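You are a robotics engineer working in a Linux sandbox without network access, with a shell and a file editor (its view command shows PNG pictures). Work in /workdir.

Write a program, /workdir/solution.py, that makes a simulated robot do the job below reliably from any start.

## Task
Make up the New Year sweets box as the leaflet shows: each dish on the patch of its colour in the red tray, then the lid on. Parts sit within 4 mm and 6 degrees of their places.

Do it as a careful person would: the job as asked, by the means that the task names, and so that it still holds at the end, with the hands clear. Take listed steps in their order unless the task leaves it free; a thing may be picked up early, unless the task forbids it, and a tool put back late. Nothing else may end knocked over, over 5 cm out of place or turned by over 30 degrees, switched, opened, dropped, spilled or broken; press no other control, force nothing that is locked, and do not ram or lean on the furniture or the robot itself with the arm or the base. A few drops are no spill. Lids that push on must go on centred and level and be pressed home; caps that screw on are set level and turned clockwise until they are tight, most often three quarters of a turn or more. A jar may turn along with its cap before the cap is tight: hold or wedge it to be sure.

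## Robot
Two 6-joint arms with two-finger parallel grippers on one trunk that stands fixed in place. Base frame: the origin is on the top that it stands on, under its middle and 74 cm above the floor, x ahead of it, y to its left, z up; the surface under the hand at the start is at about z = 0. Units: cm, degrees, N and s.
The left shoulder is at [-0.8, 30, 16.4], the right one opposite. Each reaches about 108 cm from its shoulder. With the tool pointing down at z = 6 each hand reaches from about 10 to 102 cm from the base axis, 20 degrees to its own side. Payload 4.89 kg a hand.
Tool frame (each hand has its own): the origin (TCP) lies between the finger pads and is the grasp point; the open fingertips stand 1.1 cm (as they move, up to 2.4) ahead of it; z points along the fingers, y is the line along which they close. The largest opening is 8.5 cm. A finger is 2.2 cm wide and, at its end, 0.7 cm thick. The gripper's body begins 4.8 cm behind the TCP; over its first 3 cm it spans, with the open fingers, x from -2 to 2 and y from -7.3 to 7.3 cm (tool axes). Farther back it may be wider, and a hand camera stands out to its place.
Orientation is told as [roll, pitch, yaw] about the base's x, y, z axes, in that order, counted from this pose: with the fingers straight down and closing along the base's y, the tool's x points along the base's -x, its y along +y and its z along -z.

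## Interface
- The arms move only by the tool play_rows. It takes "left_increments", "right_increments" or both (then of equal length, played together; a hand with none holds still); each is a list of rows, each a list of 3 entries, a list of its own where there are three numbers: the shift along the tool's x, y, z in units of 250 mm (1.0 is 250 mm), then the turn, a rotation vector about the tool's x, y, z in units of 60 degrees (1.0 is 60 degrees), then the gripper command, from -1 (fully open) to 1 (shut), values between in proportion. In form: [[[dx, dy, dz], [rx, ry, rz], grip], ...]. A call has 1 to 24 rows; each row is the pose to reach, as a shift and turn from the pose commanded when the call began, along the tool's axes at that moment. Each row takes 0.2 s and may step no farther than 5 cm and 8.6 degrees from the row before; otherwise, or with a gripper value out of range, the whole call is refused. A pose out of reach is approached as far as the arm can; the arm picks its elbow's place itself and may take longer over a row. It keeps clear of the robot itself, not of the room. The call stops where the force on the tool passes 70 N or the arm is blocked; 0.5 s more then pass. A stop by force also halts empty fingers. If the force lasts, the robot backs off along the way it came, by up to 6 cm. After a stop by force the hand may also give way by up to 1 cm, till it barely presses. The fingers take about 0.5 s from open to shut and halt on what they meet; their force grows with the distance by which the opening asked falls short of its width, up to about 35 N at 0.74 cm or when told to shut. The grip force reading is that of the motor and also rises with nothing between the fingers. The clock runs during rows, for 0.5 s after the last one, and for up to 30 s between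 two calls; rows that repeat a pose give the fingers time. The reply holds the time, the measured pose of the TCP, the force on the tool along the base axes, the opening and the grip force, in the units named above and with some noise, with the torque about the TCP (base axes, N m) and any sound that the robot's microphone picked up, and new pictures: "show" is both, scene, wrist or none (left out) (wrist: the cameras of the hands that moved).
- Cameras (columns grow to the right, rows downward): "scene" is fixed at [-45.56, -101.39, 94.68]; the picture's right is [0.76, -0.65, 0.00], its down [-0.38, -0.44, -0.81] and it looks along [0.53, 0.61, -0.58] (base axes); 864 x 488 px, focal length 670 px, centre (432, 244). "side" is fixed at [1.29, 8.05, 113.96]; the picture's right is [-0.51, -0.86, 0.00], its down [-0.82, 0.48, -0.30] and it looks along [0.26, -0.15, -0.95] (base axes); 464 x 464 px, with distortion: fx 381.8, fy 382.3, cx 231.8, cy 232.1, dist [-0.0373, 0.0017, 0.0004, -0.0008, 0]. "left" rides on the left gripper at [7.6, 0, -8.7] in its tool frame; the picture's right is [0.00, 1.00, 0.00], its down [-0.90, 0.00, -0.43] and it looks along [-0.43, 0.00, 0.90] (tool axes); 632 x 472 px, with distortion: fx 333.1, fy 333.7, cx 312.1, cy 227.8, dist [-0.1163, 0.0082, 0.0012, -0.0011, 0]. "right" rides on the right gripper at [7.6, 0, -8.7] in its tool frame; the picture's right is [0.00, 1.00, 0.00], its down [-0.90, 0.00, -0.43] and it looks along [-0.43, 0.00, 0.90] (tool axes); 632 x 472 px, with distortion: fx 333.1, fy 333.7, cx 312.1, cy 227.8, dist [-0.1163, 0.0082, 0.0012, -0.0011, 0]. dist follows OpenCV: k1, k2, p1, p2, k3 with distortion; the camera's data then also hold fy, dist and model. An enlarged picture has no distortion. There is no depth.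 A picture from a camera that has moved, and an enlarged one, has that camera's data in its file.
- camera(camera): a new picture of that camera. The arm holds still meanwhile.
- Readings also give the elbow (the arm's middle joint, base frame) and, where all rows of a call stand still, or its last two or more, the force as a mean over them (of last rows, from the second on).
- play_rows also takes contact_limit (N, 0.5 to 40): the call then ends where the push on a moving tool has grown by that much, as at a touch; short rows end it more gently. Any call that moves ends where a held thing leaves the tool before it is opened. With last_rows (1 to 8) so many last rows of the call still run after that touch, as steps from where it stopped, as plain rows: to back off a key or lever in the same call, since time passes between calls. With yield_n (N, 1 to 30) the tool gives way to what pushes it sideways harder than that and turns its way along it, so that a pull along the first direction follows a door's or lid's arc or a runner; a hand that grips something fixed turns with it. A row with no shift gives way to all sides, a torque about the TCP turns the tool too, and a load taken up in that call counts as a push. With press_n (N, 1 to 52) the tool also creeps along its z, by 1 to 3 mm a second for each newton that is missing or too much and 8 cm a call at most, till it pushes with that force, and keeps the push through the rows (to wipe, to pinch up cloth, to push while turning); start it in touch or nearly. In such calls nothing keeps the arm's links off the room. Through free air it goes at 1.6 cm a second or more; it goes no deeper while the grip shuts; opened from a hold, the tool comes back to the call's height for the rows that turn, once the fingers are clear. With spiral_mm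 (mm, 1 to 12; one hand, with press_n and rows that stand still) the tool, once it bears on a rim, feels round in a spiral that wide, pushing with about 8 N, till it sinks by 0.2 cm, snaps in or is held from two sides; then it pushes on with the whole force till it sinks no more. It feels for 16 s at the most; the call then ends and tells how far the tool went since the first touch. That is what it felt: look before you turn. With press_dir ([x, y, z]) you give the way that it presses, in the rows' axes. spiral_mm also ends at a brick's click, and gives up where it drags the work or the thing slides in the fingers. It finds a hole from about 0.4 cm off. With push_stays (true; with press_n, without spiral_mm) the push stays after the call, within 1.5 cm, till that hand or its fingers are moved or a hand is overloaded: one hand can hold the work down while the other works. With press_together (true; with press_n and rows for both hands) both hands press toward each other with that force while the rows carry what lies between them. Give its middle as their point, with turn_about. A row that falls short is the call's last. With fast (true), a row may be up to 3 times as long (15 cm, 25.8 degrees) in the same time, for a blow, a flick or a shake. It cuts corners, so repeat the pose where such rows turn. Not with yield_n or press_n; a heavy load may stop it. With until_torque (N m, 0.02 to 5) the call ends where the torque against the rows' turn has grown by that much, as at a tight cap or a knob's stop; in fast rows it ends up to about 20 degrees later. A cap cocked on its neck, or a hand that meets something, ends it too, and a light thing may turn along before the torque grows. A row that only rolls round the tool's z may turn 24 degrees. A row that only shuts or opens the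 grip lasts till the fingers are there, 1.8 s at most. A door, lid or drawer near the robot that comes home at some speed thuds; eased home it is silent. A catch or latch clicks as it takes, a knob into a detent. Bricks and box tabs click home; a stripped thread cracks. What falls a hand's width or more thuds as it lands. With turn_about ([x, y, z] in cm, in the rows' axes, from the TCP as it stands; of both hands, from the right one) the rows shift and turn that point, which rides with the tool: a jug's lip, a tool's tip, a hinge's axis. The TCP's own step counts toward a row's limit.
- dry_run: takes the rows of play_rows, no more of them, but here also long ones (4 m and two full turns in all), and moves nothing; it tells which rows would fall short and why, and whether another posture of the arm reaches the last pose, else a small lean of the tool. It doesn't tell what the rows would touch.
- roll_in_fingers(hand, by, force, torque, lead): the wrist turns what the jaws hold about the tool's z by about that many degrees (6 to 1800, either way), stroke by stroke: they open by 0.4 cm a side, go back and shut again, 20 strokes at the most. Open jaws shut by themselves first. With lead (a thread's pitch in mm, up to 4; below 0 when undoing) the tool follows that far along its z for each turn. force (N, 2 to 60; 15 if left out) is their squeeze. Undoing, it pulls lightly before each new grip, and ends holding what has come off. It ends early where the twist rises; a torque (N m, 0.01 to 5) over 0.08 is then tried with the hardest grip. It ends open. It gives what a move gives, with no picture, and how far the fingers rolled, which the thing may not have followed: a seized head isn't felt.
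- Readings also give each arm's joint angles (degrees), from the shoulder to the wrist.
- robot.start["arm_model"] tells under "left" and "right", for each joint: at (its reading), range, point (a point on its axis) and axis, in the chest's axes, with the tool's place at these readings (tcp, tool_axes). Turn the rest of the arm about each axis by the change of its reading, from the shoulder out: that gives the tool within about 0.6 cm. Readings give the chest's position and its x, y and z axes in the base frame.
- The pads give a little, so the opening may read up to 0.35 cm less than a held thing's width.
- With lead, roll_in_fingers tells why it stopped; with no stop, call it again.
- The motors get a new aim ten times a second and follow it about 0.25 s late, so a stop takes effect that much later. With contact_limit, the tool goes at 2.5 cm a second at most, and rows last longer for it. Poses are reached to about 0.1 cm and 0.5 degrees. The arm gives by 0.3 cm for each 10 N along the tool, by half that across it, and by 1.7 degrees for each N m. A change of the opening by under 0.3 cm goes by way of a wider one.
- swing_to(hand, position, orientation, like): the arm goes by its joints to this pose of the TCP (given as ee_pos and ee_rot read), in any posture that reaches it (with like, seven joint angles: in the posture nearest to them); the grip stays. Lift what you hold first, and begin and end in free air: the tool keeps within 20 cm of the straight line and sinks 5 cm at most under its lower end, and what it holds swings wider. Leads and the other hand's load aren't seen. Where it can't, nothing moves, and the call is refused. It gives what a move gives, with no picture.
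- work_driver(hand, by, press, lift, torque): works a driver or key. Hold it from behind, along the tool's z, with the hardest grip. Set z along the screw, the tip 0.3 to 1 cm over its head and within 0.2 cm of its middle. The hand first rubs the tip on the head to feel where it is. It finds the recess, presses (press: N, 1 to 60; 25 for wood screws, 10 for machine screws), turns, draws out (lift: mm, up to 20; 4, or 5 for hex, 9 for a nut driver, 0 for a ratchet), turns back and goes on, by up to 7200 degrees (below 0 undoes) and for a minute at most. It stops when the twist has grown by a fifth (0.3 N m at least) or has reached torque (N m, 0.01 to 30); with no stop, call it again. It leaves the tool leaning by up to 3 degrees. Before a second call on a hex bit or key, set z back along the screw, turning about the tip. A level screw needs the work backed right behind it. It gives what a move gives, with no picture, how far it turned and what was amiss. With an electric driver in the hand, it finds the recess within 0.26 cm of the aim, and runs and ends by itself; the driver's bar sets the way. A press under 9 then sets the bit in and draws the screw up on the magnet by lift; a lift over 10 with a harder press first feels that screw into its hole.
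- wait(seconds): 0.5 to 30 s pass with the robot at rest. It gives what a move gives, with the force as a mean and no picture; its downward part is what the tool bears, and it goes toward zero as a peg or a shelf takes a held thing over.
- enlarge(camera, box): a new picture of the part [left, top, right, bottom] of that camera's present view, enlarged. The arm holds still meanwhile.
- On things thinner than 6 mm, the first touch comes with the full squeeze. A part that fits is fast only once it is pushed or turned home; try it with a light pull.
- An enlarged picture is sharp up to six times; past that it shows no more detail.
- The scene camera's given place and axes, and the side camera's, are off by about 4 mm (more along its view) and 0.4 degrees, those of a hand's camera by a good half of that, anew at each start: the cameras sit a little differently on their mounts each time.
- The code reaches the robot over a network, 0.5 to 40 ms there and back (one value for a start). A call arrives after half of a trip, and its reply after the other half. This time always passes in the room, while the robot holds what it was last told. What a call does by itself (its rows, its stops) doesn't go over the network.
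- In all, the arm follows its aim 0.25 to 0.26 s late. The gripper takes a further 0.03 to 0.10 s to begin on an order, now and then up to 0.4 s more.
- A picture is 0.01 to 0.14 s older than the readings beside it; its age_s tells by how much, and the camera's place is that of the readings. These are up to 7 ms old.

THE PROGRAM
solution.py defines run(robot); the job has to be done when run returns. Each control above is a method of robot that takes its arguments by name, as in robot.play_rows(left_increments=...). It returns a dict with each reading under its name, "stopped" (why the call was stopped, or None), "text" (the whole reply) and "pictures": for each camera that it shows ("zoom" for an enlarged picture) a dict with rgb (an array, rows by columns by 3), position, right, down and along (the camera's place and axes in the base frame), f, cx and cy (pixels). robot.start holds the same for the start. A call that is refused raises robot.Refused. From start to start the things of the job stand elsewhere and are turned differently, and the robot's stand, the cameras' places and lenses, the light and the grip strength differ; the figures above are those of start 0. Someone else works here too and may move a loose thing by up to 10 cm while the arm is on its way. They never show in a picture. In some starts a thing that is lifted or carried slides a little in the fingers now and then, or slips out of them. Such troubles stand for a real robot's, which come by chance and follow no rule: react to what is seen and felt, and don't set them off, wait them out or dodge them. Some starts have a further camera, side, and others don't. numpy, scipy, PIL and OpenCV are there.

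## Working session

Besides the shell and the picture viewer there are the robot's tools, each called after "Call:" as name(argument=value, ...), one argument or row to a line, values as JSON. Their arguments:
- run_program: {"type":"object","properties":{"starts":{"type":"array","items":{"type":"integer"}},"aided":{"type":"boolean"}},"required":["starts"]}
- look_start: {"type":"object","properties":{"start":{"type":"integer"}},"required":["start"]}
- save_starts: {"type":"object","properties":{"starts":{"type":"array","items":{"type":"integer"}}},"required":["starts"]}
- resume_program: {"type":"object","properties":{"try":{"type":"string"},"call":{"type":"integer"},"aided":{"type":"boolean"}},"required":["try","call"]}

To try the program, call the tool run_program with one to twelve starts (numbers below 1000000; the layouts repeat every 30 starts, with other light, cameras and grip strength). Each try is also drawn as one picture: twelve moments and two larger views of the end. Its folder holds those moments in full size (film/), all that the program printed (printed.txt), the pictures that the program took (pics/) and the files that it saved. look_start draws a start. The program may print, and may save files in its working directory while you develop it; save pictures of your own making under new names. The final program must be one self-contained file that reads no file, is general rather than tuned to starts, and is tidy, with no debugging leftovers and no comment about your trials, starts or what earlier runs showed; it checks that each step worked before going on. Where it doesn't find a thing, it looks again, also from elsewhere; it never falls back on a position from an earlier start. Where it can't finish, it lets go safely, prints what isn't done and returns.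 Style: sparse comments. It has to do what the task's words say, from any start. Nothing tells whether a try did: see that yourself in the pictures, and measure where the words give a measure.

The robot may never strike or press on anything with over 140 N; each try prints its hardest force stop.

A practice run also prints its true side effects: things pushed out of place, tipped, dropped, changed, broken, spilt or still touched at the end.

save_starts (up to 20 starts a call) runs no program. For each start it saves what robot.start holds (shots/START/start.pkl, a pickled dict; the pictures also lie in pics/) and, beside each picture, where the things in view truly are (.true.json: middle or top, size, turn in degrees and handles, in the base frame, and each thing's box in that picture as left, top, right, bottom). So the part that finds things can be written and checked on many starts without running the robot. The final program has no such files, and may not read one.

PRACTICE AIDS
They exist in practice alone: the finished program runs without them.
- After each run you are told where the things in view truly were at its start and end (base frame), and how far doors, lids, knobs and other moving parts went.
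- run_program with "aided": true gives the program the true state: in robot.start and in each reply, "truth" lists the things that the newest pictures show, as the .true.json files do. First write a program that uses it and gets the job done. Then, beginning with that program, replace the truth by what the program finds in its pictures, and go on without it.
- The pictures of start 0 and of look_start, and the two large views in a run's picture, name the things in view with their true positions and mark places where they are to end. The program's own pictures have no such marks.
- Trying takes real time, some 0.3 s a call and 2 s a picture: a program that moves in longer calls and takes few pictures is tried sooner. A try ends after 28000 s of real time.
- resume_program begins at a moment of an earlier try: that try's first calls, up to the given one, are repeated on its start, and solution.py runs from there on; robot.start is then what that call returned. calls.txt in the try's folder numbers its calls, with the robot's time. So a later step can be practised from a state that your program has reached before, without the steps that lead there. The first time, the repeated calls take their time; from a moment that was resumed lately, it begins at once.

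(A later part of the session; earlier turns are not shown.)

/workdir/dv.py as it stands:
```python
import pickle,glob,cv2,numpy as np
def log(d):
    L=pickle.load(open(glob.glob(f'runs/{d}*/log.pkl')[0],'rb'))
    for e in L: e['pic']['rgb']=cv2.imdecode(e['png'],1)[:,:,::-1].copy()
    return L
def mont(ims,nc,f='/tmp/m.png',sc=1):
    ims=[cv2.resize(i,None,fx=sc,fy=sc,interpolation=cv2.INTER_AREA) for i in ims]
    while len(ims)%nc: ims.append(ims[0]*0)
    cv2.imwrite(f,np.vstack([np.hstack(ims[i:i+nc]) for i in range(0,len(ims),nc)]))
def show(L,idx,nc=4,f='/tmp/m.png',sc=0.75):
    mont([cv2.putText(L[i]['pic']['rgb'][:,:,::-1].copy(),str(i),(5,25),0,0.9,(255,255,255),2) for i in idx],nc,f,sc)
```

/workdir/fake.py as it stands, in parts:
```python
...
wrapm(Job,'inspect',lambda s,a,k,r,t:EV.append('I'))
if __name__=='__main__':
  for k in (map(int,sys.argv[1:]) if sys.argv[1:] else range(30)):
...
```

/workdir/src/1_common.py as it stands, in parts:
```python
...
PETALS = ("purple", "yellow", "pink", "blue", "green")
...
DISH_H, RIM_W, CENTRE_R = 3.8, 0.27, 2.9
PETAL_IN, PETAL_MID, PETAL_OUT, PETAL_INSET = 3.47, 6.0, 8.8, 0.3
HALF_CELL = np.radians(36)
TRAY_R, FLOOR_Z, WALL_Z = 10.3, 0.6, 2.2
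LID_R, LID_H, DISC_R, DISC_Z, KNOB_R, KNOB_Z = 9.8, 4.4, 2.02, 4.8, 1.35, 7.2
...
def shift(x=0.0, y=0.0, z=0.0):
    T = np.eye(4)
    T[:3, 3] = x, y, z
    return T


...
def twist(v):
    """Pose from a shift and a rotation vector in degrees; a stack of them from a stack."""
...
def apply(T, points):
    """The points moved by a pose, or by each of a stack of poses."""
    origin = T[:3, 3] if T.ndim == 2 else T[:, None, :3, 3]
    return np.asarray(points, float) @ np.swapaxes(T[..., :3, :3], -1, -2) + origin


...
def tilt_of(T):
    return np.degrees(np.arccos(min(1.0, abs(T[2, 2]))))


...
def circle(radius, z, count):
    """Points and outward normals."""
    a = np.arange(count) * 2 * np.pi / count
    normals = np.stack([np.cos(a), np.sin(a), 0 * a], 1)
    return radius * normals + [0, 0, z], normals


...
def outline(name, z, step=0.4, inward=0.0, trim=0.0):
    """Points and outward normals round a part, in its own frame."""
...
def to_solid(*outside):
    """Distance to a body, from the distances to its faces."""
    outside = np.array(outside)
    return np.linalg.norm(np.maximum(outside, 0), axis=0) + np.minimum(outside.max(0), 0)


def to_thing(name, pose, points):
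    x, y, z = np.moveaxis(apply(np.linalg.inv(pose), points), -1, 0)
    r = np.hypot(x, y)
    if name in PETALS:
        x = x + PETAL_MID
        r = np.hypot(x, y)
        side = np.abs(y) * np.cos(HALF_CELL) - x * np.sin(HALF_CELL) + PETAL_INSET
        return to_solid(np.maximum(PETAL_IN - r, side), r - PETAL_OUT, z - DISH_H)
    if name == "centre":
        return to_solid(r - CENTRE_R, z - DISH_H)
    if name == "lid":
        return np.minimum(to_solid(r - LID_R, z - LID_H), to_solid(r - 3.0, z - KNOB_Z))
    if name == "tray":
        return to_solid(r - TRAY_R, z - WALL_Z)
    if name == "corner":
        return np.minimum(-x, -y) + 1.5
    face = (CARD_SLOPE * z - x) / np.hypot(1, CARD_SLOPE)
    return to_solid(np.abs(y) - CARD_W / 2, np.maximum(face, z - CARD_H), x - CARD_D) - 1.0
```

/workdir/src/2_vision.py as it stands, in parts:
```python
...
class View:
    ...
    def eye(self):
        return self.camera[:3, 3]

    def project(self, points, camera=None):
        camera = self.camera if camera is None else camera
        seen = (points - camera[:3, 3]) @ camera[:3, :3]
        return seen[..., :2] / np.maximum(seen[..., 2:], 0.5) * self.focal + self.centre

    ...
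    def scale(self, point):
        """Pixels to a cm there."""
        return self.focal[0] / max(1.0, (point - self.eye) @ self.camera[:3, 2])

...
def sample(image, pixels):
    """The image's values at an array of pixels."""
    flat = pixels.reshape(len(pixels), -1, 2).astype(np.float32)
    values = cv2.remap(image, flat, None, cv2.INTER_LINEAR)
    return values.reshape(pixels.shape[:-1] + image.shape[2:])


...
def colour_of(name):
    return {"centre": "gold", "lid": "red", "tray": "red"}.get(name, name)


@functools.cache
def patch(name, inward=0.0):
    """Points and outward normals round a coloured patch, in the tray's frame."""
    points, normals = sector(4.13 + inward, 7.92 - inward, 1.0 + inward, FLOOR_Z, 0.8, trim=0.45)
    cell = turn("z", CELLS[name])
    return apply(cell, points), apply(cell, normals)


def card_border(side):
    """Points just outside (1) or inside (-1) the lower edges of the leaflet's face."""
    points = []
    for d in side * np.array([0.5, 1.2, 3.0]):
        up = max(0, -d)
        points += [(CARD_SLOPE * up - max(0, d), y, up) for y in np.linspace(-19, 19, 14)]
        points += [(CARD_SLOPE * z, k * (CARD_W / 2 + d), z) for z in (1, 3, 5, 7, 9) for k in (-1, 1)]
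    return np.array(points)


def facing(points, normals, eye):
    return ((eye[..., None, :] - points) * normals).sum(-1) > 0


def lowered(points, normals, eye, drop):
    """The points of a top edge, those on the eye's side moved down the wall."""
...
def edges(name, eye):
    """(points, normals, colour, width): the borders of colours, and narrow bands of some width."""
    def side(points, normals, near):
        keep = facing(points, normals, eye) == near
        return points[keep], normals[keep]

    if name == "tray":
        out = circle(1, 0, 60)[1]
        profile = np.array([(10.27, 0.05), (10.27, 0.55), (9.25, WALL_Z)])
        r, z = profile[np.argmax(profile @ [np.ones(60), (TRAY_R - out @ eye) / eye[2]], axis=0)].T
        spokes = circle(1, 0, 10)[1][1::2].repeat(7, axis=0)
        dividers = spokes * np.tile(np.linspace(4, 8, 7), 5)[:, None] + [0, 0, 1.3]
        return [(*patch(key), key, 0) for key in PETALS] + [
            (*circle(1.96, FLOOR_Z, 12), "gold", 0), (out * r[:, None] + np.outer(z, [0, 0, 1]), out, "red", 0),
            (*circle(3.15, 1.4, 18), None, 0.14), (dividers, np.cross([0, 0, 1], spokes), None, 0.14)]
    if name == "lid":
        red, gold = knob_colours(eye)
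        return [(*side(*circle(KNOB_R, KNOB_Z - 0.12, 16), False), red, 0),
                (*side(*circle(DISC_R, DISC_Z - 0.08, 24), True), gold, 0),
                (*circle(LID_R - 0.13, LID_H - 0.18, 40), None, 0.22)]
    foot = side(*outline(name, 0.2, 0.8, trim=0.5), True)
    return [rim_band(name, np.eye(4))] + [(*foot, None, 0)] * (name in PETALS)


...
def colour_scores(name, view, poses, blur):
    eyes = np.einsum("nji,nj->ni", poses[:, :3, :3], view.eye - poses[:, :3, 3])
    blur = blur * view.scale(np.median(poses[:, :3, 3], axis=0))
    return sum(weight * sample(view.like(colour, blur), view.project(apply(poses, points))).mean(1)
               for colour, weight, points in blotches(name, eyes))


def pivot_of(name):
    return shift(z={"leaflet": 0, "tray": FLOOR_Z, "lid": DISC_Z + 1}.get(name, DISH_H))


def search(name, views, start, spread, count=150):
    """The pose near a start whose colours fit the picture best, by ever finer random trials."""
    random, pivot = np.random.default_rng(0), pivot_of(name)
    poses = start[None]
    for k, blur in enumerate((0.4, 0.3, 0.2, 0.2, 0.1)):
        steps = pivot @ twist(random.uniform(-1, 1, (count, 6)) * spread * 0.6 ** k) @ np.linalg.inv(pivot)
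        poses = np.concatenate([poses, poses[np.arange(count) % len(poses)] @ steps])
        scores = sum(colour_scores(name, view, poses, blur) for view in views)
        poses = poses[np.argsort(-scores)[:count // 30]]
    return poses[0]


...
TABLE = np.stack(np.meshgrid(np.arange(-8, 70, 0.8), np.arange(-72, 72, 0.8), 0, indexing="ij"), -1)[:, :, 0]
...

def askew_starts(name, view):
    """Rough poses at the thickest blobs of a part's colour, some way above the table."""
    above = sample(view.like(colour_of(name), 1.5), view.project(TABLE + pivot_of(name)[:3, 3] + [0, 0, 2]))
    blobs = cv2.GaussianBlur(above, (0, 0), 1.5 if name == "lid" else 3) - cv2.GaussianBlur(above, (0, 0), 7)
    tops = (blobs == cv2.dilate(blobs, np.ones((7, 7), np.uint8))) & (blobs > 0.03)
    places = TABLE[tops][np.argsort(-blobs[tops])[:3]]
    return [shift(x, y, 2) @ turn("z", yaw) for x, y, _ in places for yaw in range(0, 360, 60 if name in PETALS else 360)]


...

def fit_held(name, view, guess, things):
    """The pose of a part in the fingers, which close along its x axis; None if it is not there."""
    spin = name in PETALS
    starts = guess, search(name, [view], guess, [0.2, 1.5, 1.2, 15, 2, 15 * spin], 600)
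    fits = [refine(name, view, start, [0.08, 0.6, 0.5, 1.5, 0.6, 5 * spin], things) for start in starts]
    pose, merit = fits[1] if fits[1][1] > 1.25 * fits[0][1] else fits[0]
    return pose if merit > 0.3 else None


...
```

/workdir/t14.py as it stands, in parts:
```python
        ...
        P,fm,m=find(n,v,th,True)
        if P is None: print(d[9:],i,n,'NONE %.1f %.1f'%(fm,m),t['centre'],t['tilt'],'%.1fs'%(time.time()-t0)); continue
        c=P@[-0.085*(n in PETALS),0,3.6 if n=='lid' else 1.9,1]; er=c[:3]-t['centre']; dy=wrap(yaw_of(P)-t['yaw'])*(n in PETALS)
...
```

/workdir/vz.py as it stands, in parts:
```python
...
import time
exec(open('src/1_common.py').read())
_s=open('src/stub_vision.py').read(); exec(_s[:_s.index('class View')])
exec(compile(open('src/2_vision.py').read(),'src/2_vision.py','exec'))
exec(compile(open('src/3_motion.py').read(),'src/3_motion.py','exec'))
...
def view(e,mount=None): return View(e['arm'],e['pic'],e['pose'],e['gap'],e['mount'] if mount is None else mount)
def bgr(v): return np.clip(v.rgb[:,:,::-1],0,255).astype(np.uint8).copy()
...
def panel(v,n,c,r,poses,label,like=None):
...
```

```bash
cd /workdir; export OMP_NUM_THREADS=1; cat > t26.py <<'E'
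from vz import *
ims=[]
for s,n,idx in ((13,'centre',(72,73,74,75)),(6,'yellow',(36,37,38,39)),(16,'green',(56,57,58,59))):
    L=log(f'023_start{s}')
    k=[i for i,e in enumerate(L) if e['part']==n and 'inspect' in e['stack']][0]
    for i in range(k,k+4):
        e=L[i]; v=view(e); t=[t for t in e['truth'] if t['name'].startswith({'centre':'round centre'}.get(n,n))]
        if not t: continue
        print(s,i,e['stack'],t[0])
        ims.append(panel(v,n,t[0]['centre'],8,[],f'{s}:{i}'))
mont(ims,2,sc=0.9)
E
python3 t26.py
```

```text
13 74 ['recover', 'inspect', '<genexpr>', 'views_of'] {'name': 'round centre dish', 'centre': [32.0, 2.1, 3.9], 'size': [5.8, 5.8, 3.8], 'yaw': 159.0, 'tilt': 50, 'foot_top_z': [-0.2, 8.1]}
13 75 ['work', 'recover', 'review', 'views_of'] {'name': 'round centre dish', 'centre': [32.0, 2.1, 3.9], 'size': [5.8, 5.8, 3.8], 'yaw': 159.0, 'tilt': 50, 'foot_top_z': [-0.2, 8.1]}
13 76 ['work', 'advance', 'slide', 'confirm'] {'name': 'round centre dish', 'centre': [32.0, 2.1, 3.9], 'size': [5.8, 5.8, 3.8], 'yaw': 159.0, 'tilt': 50, 'foot_top_z': [-0.2, 8.1]}
13 77 ['work', 'advance', 'pick', 'confirm'] {'name': 'round centre dish', 'centre': [32.0, 2.1, 3.9], 'size': [5.8, 5.8, 3.8], 'yaw': 159.0, 'tilt': 50, 'foot_top_z': [-0.2, 8.1]}
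6 34 ['recover', 'inspect', '<genexpr>', 'views_of'] {'name': 'yellow petal dish', 'centre': [35.8, 23.7, 2.9], 'size': [5.9, 9.9, 3.8], 'yaw': -23.0, 'tilt': 90, 'foot_top_z': [-0.5, 6.3]}
6 35 ['recover', 'inspect', '<genexpr>', 'views_of'] {'name': 'yellow petal dish', 'centre': [35.8, 23.7, 2.9], 'size': [5.9, 9.9, 3.8], 'yaw': -23.0, 'tilt': 90, 'foot_top_z': [-0.5, 6.3]}
6 36 ['recover', 'inspect', '<genexpr>', 'views_of'] {'name': 'yellow petal dish', 'centre': [35.8, 23.7, 2.9], 'size': [5.9, 9.9, 3.8], 'yaw': -23.0, 'tilt': 90, 'foot_top_z': [-0.5, 6.3]}
6 37 ['recover', 'inspect', '<genexpr>', 'views_of'] {'name': 'yellow petal dish', 'centre': [35.8, 23.7, 2.9], 'size': [5.9, 9.9, 3.8], 'yaw': -23.0, 'tilt': 90, 'foot_top_z': [-0.5, 6.3]}
16 54 ['recover', 'inspect', '<genexpr>', 'views_of'] {'name': 'green petal dish', 'centre': [14.8, 10.6, 2.9], 'size': [5.9, 9.9, 3.8], 'yaw': 53.0, 'tilt': 90, 'foot_top_z': [-0.5, 6.3]}
16 55 ['recover', 'inspect', '<genexpr>', 'views_of'] {'name': 'green petal dish', 'centre': [14.8, 10.6, 2.9], 'size': [5.9, 9.9, 3.8], 'yaw': 53.0, 'tilt': 90, 'foot_top_z': [-0.5, 6.3]}
16 56 ['recover', 'inspect', '<genexpr>', 'views_of'] {'name': 'green petal dish', 'centre': [14.8, 10.6, 2.9], 'size': [5.9, 9.9, 3.8], 'yaw': 53.0, 'tilt': 90, 'foot_top_z': [-0.5, 6.3]}
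16 57 ['recover', 'inspect', '<genexpr>', 'views_of'] {'name': 'green petal dish', 'centre': [14.8, 10.6, 2.9], 'size': [5.9, 9.9, 3.8], 'yaw': 53.0, 'tilt': 90, 'foot_top_z': [-0.5, 6.3]}
```

View /tmp/m.png

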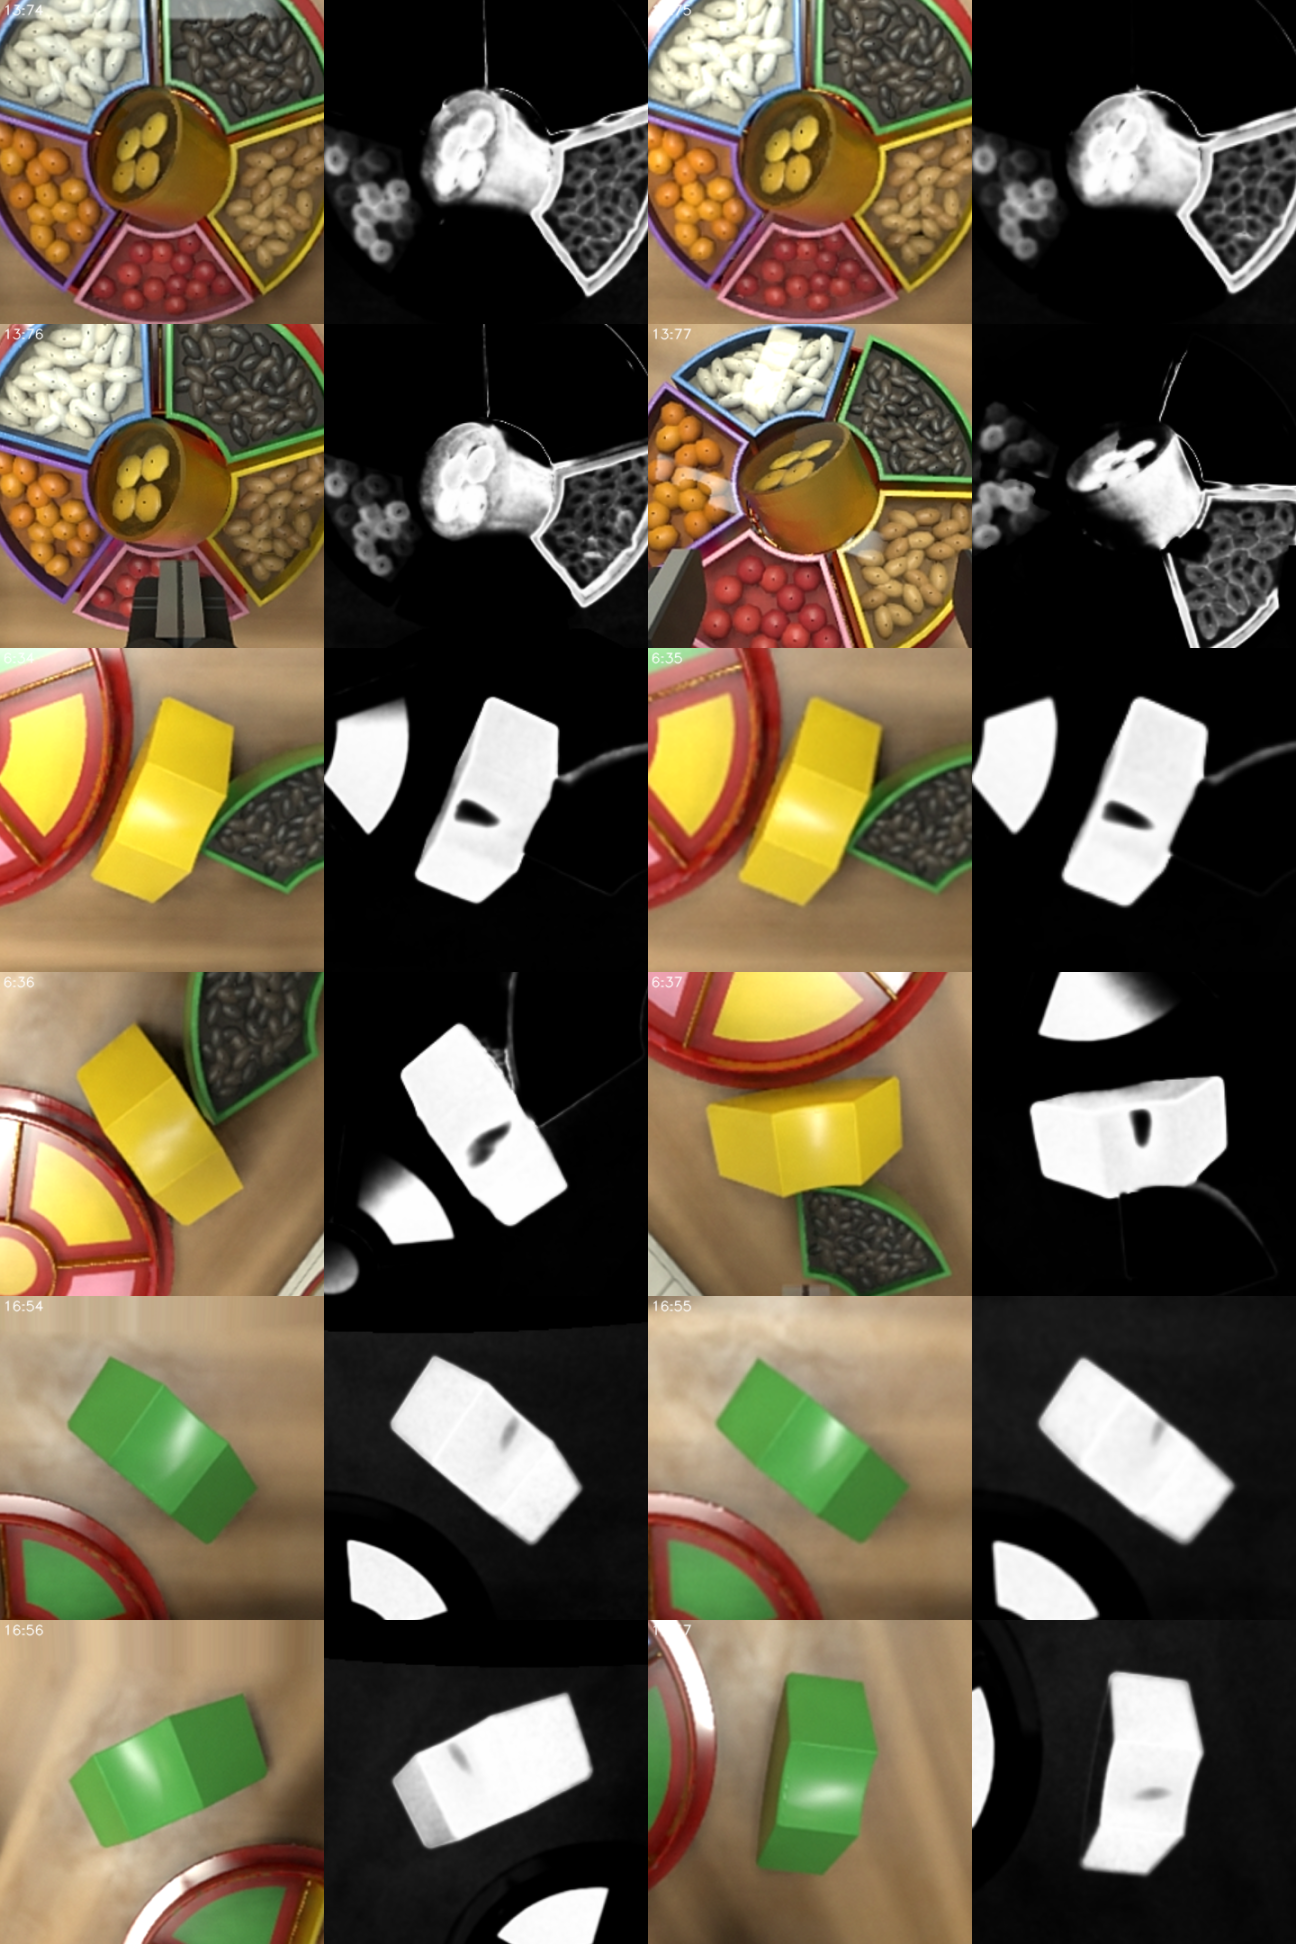

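```bash
cd /workdir; export OMP_NUM_THREADS=1 OPENBLAS_NUM_THREADS=1
python3 - <<'E'
s=open('src/1_common.py').read()
s=s.replace('''    return np.degrees(np.arccos(min(1.0, abs(T[2, 2]))))''','''    return np.degrees(np.arccos(np.clip(T[2, 2], -1, 1)))''')
s=s.replace('''    r = np.hypot(x, y)
    if name in PETALS:''','''    r, ends = np.hypot(x, y), np.maximum(z - DISH_H, -z)
    if name in PETALS:''')
s=s.replace('r - PETAL_OUT, z - DISH_H)','r - PETAL_OUT, ends)').replace('to_solid(r - CENTRE_R, z - DISH_H)','to_solid(r - CENTRE_R, ends)')
s=s.replace('''        return to_solid(r - TRAY_R, z - WALL_Z)''','''        return np.minimum(to_solid(r - TRAY_R, z - DIVIDER_Z), to_solid(np.abs(r - WALL_R) - 0.4, z - WALL_Z))''')
s=s.replace('TRAY_R, FLOOR_Z, WALL_Z = 10.3, 0.6, 2.2','TRAY_R, FLOOR_Z, DIVIDER_Z, WALL_R, WALL_Z = 10.3, 0.6, 1.4, 9.25, 2.2')
open('src/1_common.py','w').write(s)
s=open('src/2_vision.py').read()
s=s.replace('(9.25, WALL_Z)','(WALL_R, WALL_Z)').replace('circle(3.15, 1.4, 18)','circle(3.15, DIVIDER_Z, 18)')
s=s.replace('''def pivot_of(name):''','''@functools.cache
def skin(name):
    """Points all over the coloured faces of a dish, and normals as long as the area that each stands for."""
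    walls = [outline(name, z, 1.0, trim=0.4) for z in (0.45, 1.4, 2.4, 3.35)]
    rim = outline(name, DISH_H, 1.0, RIM_W / 2, 0.4)[0]
    grid = np.array([(x, y, 0) for x in np.arange(-2.5, 3) for y in np.arange(-4.5, 5)])
    base = grid[to_thing(name, np.eye(4), grid + [0, 0, 2]) < 0]
    ends = [(rim, RIM_W), (base, -1), (base + [0, 0, DISH_H], 0.6 * (name == "centre"))]
    faces = walls + [(points, np.tile([0, 0, area], (len(points), 1))) for points, area in ends]
    return tuple(map(np.vstack, zip(*faces)))


def cover_scores(name, view, poses, blur):
    """The area of its colour that a dish covers in the picture, less that of other colours."""
    points, normals = skin(name)
    rays = np.einsum("nji,nj->ni", poses[:, :3, :3], view.eye - poses[:, :3, 3])[:, None] - points
    areas = np.maximum(0, (rays * normals).sum(-1)) / np.linalg.norm(rays, axis=-1)
    pixels = view.project(apply(poses, points))
    like = view.like(colour_of(name), blur * view.scale(np.median(poses[:, :3, 3], axis=0)))
    return (areas * (2 * sample(like, pixels) - sample(view.clear, pixels))).sum(1)


def pivot_of(name):''')
s=s.replace('def search(name, views, start, spread, count=150):','def search(name, views, start, spread, count=150, rate=colour_scores):')
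s=s.replace('scores = sum(colour_scores(name, view, poses, blur) for view in views)','scores = sum(rate(name, view, poses, blur) for view in views)')
s=s.replace('''def fit_held(''','''def find_fallen(name, views):
    """The pose of a dish in any attitude, from views from several sides, and how much of it they show."""
    middles = TABLE + [0, 0, 3]
    votes = sum(sample(view.like(colour_of(name), 2), view.project(middles)) for view in views)
    fits = []
    for place, attitude in itertools.product(peaks(votes, 2), Rotation.create_group("T").as_rotvec(degrees=True)):
        pose = twist([*place + [0, 0, 3], *attitude]) @ shift(z=-DISH_H / 2)
        for reach in (3.0, 0.8):
            pose = search(name, views, pose, reach * np.array([1, 1, 1, 18, 18, 18]), 300, cover_scores)
        scores = sorted(cover_scores(name, view, pose[None], 0.1)[0] for view in views)
        if apply(pose, skin(name)[0])[:, 2].min() > -0.8:
            fits.append((sum(scores), scores[-3:][0], pose))
    return max(fits, key=lambda fit: fit[0], default=(0, 0, None))


def fit_held(''')
s=s.replace('''def askew_starts(name, view):
    """Rough poses at the thickest blobs of a part's colour, some way above the table."""
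    above = sample(view.like(colour_of(name), 1.5), view.project(TABLE + pivot_of(name)[:3, 3] + [0, 0, 2]))
    blobs = cv2.GaussianBlur(above, (0, 0), 1.5 if name == "lid" else 3) - cv2.GaussianBlur(above, (0, 0), 7)
    tops = (blobs == cv2.dilate(blobs, np.ones((7, 7), np.uint8))) & (blobs > 0.03)
    places = TABLE[tops][np.argsort(-blobs[tops])[:3]]
''','''def peaks(votes, size):
    """The places on the table with the three thickest blobs of votes."""
    blobs = cv2.GaussianBlur(votes, (0, 0), size) - cv2.GaussianBlur(votes, (0, 0), 7)
    tops = (blobs == cv2.dilate(blobs, np.ones((7, 7), np.uint8))) & (blobs > 0.03)
    return TABLE[tops][np.argsort(-blobs[tops])[:3]]


def askew_starts(name, view):
    """Rough poses where a part's colour shows some way above the table."""
    above = sample(view.like(colour_of(name), 1.5), view.project(TABLE + pivot_of(name)[:3, 3] + [0, 0, 2]))
    places = peaks(above, 1.5 if name == "lid" else 3)
''')
open('src/2_vision.py','w').write(s)
E
cat > t27.py <<'E'
from vz import *
import sys
ims=[]
def wire(v,n,P,c,label):
    im=bgr(v); p=v.project(np.array([c]))[0]; h=8*v.scale(np.array(c)); k=300/(2*h)
    A=np.array([[k,0,150-k*p[0]],[0,k,150-k*p[1]]]); im=cv2.warpAffine(np.clip(im*1.25,0,255).astype(np.uint8),A,(300,300),flags=cv2.INTER_CUBIC)
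    if P is not None:
      for z,col in ((0,(255,0,0)),(3.8,(255,255,255))):
        for q in v.project(apply(P,outline(n,z,0.5)[0])):
            q=A@np.r_[q,1]; cv2.circle(im,(int(q[0]*8),int(q[1]*8)),10,col,-1,cv2.LINE_AA,3)
    return cv2.putText(im,label,(3,16),0,0.5,(255,255,255),1,cv2.LINE_AA)
if __name__=='__main__':
  for s,n,idx in ((13,'centre',(74,75,76,77)),(6,'yellow',(34,35,36,37)),(6,'yellow',range(42,58)),(16,'green',(54,55,56,57)),(16,'green',range(62,78)),(14,'purple',(19,20,21,22))):
    L=log(f'023_start{s}'); V=[view(L[i]) for i in idx]
    t=[t for i in idx for t in L[i]['truth'] if t['name'].startswith({'centre':'round centre'}.get(n,n))][0]
    t0=time.time(); a,b,P=find_fallen(n,V)
    print(s,n,'%.1f %.1f'%(a,b),(P@[0,0,1.9,1])[:3]-t['centre'],'tilt %.0f/%s'%(tilt_of(P),t['tilt']),P[:3,2],'%.0fs'%(time.time()-t0))
    V=sorted(V,key=lambda v:-cover_scores(n,v,P[None],0.1)[0])[:4]
    ims+=[wire(v,n,P,t['centre'],f'{s}') for v in V]
  mont(ims,4)
E
python3 t27.py
```

```text
13 centre 0.1 0.0 [ -1.65 -26.44   5.46] tilt 136/50 [ 0.28  0.64 -0.71] 16s
6 yellow 155.0 37.5 [ 0.16 -0.   -0.5 ] tilt 98/90 [-0.38 -0.91 -0.15] 26s
6 yellow 611.8 46.5 [-0.04  0.31 -0.26] tilt 89/90 [0.39 0.92 0.01] 151s
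16 green 120.7 27.4 [0.63 0.5  1.1 ] tilt 87/90 [ 0.81 -0.59  0.06] 29s
16 green 261.4 35.6 [-0.13  0.18 -0.21] tilt 93/90 [ 0.8  -0.59 -0.04] 112s
14 purple 32.3 7.6 [ 25.18 -12.56  -0.13] tilt 25/0 [-0.2   0.38  0.9 ] 25s
```

View /tmp/m.png

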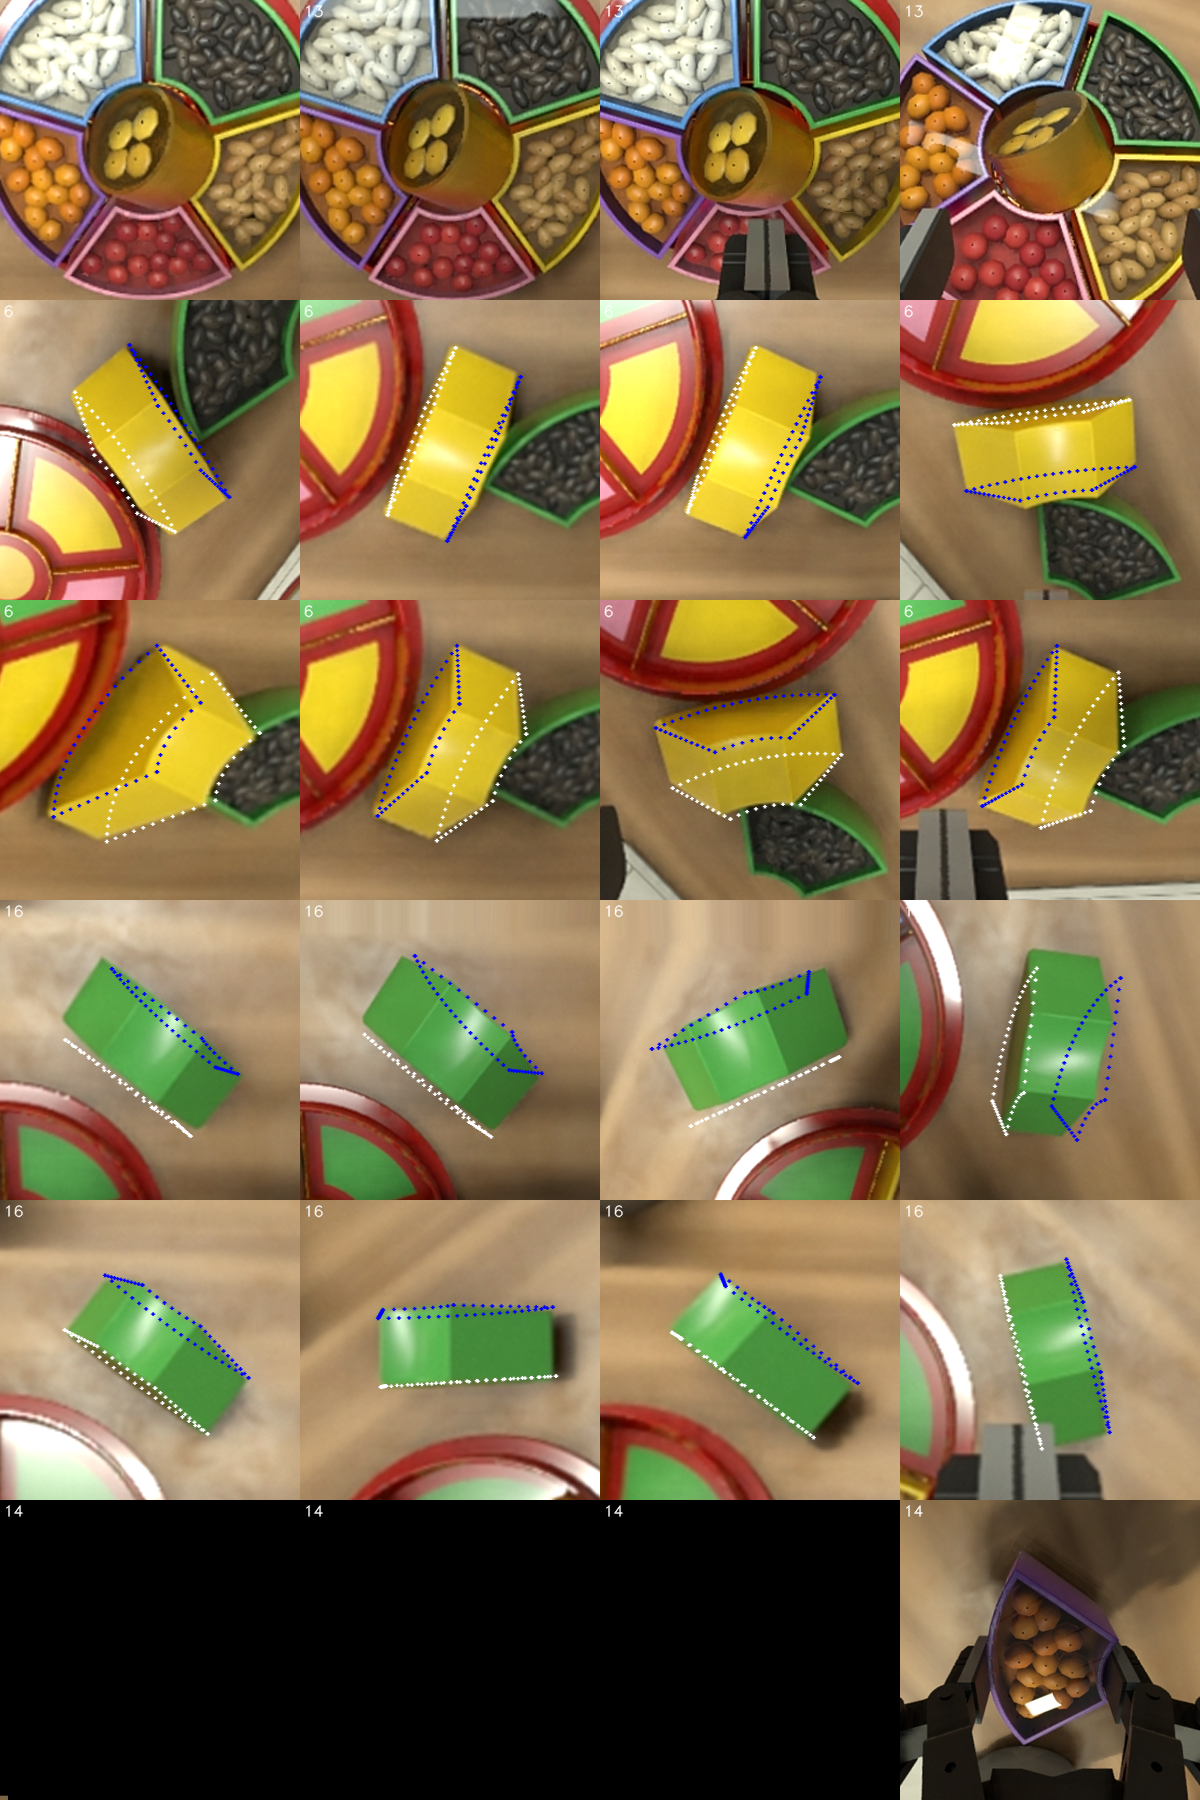

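```bash
cd /workdir; diff src_old3/1_common.py src/1_common.py; diff src_old3/4_job.py src/4_job.py; grep -n "def skin\|def cover_scores\|def find_fallen\|def peaks\|rate" src/2_vision.py; grep -n "find(" src/*.py fake.py; sed -n 1,200p fake.py
```

```text
23c23
< TRAY_R, FLOOR_Z, WALL_Z = 10.3, 0.6, 2.2
---
> TRAY_R, FLOOR_Z, DIVIDER_Z, WALL_R, WALL_Z = 10.3, 0.6, 1.4, 9.25, 2.2
72c72
<     return np.degrees(np.arccos(min(1.0, abs(T[2, 2]))))
---
>     return np.degrees(np.arccos(np.clip(T[2, 2], -1, 1)))
151c151
<     r = np.hypot(x, y)
---
>     r, ends = np.hypot(x, y), np.maximum(z - DISH_H, -z)
156c156
<         return to_solid(np.maximum(PETAL_IN - r, side), r - PETAL_OUT, z - DISH_H)
---
>         return to_solid(np.maximum(PETAL_IN - r, side), r - PETAL_OUT, ends)
158c158
<         return to_solid(r - CENTRE_R, z - DISH_H)
---
>         return to_solid(r - CENTRE_R, ends)
162c162
<         return to_solid(r - TRAY_R, z - WALL_Z)
---
>         return np.minimum(to_solid(r - TRAY_R, z - DIVIDER_Z), to_solid(np.abs(r - WALL_R) - 0.4, z - WALL_Z))
461c461
<         if name == "lid" or not self.seated(name):
---
>         if name != "centre" or not self.seated(name):
212:def skin(name):
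223:def cover_scores(name, view, poses, blur):
237:def search(name, views, start, spread, count=150, rate=colour_scores):
241:    for k, blur in enumerate((0.4, 0.3, 0.2, 0.2, 0.1)):
244:        scores = sum(rate(name, view, poses, blur) for view in views)
426:def peaks(votes, size):
473:def find_fallen(name, views):
src/2_vision.py:440:def find(name, view, things, closely=False):
src/4_job.py:96:            pose = find("tray", view, self.things)
src/4_job.py:105:            pose = find(name, view, self.things, closely=name == target)
src/4_job.py:153:            fits = [(view, find("tray", view, self.things)) for view in views]
src/stub_vision.py:16:def find(name,view,things):
fake.py:10:def find(name,v,things,closely=False):
"""kinematic stand-in: checks the planning logic on the saved layouts"""
import sys,pickle,time
for f in ('1_common.py','3_motion.py','4_job.py'): exec(compile(open('src/'+f).read(),f,'exec'))
_s=open('src/stub_vision.py').read(); exec(_s[:_s.index('class View')])
_s=open('src/2_vision.py').read(); exec(_s[_s.index('def upright'):_s.index('def propped')]); exec(_s[_s.index('def pivot_of'):_s.index('def search')])
from lay2 import L
np.set_printoptions(precision=1,suppress=True,linewidth=200)
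class View:
    def __init__(s,hand,pic,tool,gap,mount): s.hand=hand; s.tool=tool; s.eye=apply(tool,CAMERA_AT)
def find(name,v,things,closely=False):
    T=W.T[name]; p=apply(np.linalg.inv(v.tool),T[:3,3]+[0,0,3.8])-CAMERA_AT
    z=p@[-.43,0,.9]; u,w=p[1]/z*333,p@[-.9,0,-.43]/z*333
    return T.copy() if z>0 and abs(u)<290 and -210<w<(170 if abs(u)<110 else 60) else None
def fit_held(name,v,guess,things): return guess
def refine(name,v,pose,sig,things): return pose,2
def with_tray_at(pose,things): return things|{'tray':pose}
def fit_mounts(views,tray): return {k:np.zeros(6) for k in ('left','right')},tray,1
def find_leaflet(views): return W.T['leaflet'],2
def table_corner(v): return np.array([70,W.T['tray'][1,3]+59])
class World:
    class Refused(Exception): pass
    def __init__(s,k):
        s.start=pickle.load(open(f'shots/{k}/start.pkl','rb')); s.T={}; s.held={}; s.rd=dict(s.start); s.calls=0; s.t=0; s.exp=[0,0]; s.minroom=9
        for n in TRUE_NAME:
            T,_=true_pose(n,list(L[k].values())); s.T[n]=T if T is not None else shift(32,2 if k!=20 else -3) if k!=17 else shift(32,12)
    def camera(s,camera): return {'pictures':{camera:None}}
    def dry_run(s,**k): return {'text':''}
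    def play_rows(s,**k):
        h='left' if 'left_increments' in k else 'right'; rows=k[h+'_increments']; s.calls+=1; s.t+=0.5+0.2*len(rows)
        P0=shift(*s.rd[h+'_ee_pos'])@turn('xyz',s.rd[h+'_ee_rot'])@DOWN; last=P0; stop=None
        assert len(rows)<=24
        for r in rows:
            P=P0@twist(np.r_[np.array(r[0])*25,np.array(r[1])*60]); d,a=apart(last,P)
            assert d<=5 and a<=8.6,(d,a)
            if h in s.held:
                n,H=s.held[h]; s.T[n]=P@H
                if np.linalg.norm((s.T[n]-s.T['tray'])[:2,3])>1 or n in PETALS:
                    for m in ORDER+('tray',):
                        if m!=n and to_thing(m,s.T[m],apply(at_height(s.T[n],0),outline(n,1.0,1.0,0.6)[0])).min()<0: s.exp[m=='tray']+=np.linalg.norm((P-last)[:2,3])
                if 'contact_limit' in k or 'press_n' in k:
                    fl=0.6*(np.linalg.norm((s.T[n]-s.T['tray'])[:2,3])<9)
                    if s.T[n][2,3]<fl: P=shift(z=fl-s.T[n][2,3])@P; s.T[n]=P@H; stop='touch'
            elif s.rd[h+'_finger_gap']<0.1 and ('contact_limit' in k or 'press_n' in k):
                tip=apply(P,lowest_tip(P)); n=min(ORDER,key=lambda n:np.linalg.norm(s.T[n][:2,3]-tip[:2]))
                if tip[2]<3.8: P=shift(z=3.8-tip[2])@P; stop='touch'
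                if 'press_n' in k: s.T[n]=shift(*(P-last)[:2,3]*0.75)@s.T[n]
            last=P
        gap=4.25*(1-rows[-1][2])
        if gap<0.1:
            for n in ORDER:
                if h not in s.held and s.rd[h+'_finger_gap']>1 and np.linalg.norm(apply(s.T[n],grips_of(n)[0][:3,3])-P[:3,3])<0.5: s.held[h]=n,np.linalg.inv(P)@s.T[n]
            if h in s.held: gap=width_of(s.held[h][0])
        elif h in s.held:
            n=s.held.pop(h)[0]; s.T[n]=upright(n,s.T[n],s.T)
        s.rd[h+'_ee_pos']=P[:3,3]; s.rd[h+'_ee_rot']=Rotation.from_matrix((P@DOWN)[:3,:3]).as_euler('xyz',degrees=True); s.rd[h+'_finger_gap']=gap
        return dict(s.rd,stopped=stop)
EV=[]
def wrapm(c,n,f):
    o=getattr(c,n)
    def g(self,*a,**k):
        t=time.time(); r=o(self,*a,**k); f(self,a,k,r,time.time()-t); return r
    setattr(c,n,g)
wrapm(Job,'slide',lambda s,a,k,r,t:EV.append('S'))
wrapm(Job,'pick',lambda s,a,k,r,t:EV.append(' '+a[0][:2]+':'+r.name[0] if r else ' -'))
wrapm(Job,'go',lambda s,a,k,r,t:EV.append(('' if r else '!')+('g' if r and a[0].holds in PETALS and len(k.get('then',()))>1 else '')+(f'[{t:.0f}s]' if t>1.5 else '')))
wrapm(Job,'inspect',lambda s,a,k,r,t:EV.append('I'))
if __name__=='__main__':
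  for k in (map(int,sys.argv[1:]) if sys.argv[1:] else range(30)):
    W=World(k); EV.clear(); t0=time.time(); print(k,end=' ')
    run(W); print('   ',''.join(EV),'| calls',W.calls,'t %.0f'%W.t,'over dishes %.0f tray %.0f'%tuple(W.exp),'cpu %.0f'%(time.time()-t0),flush=True)
```

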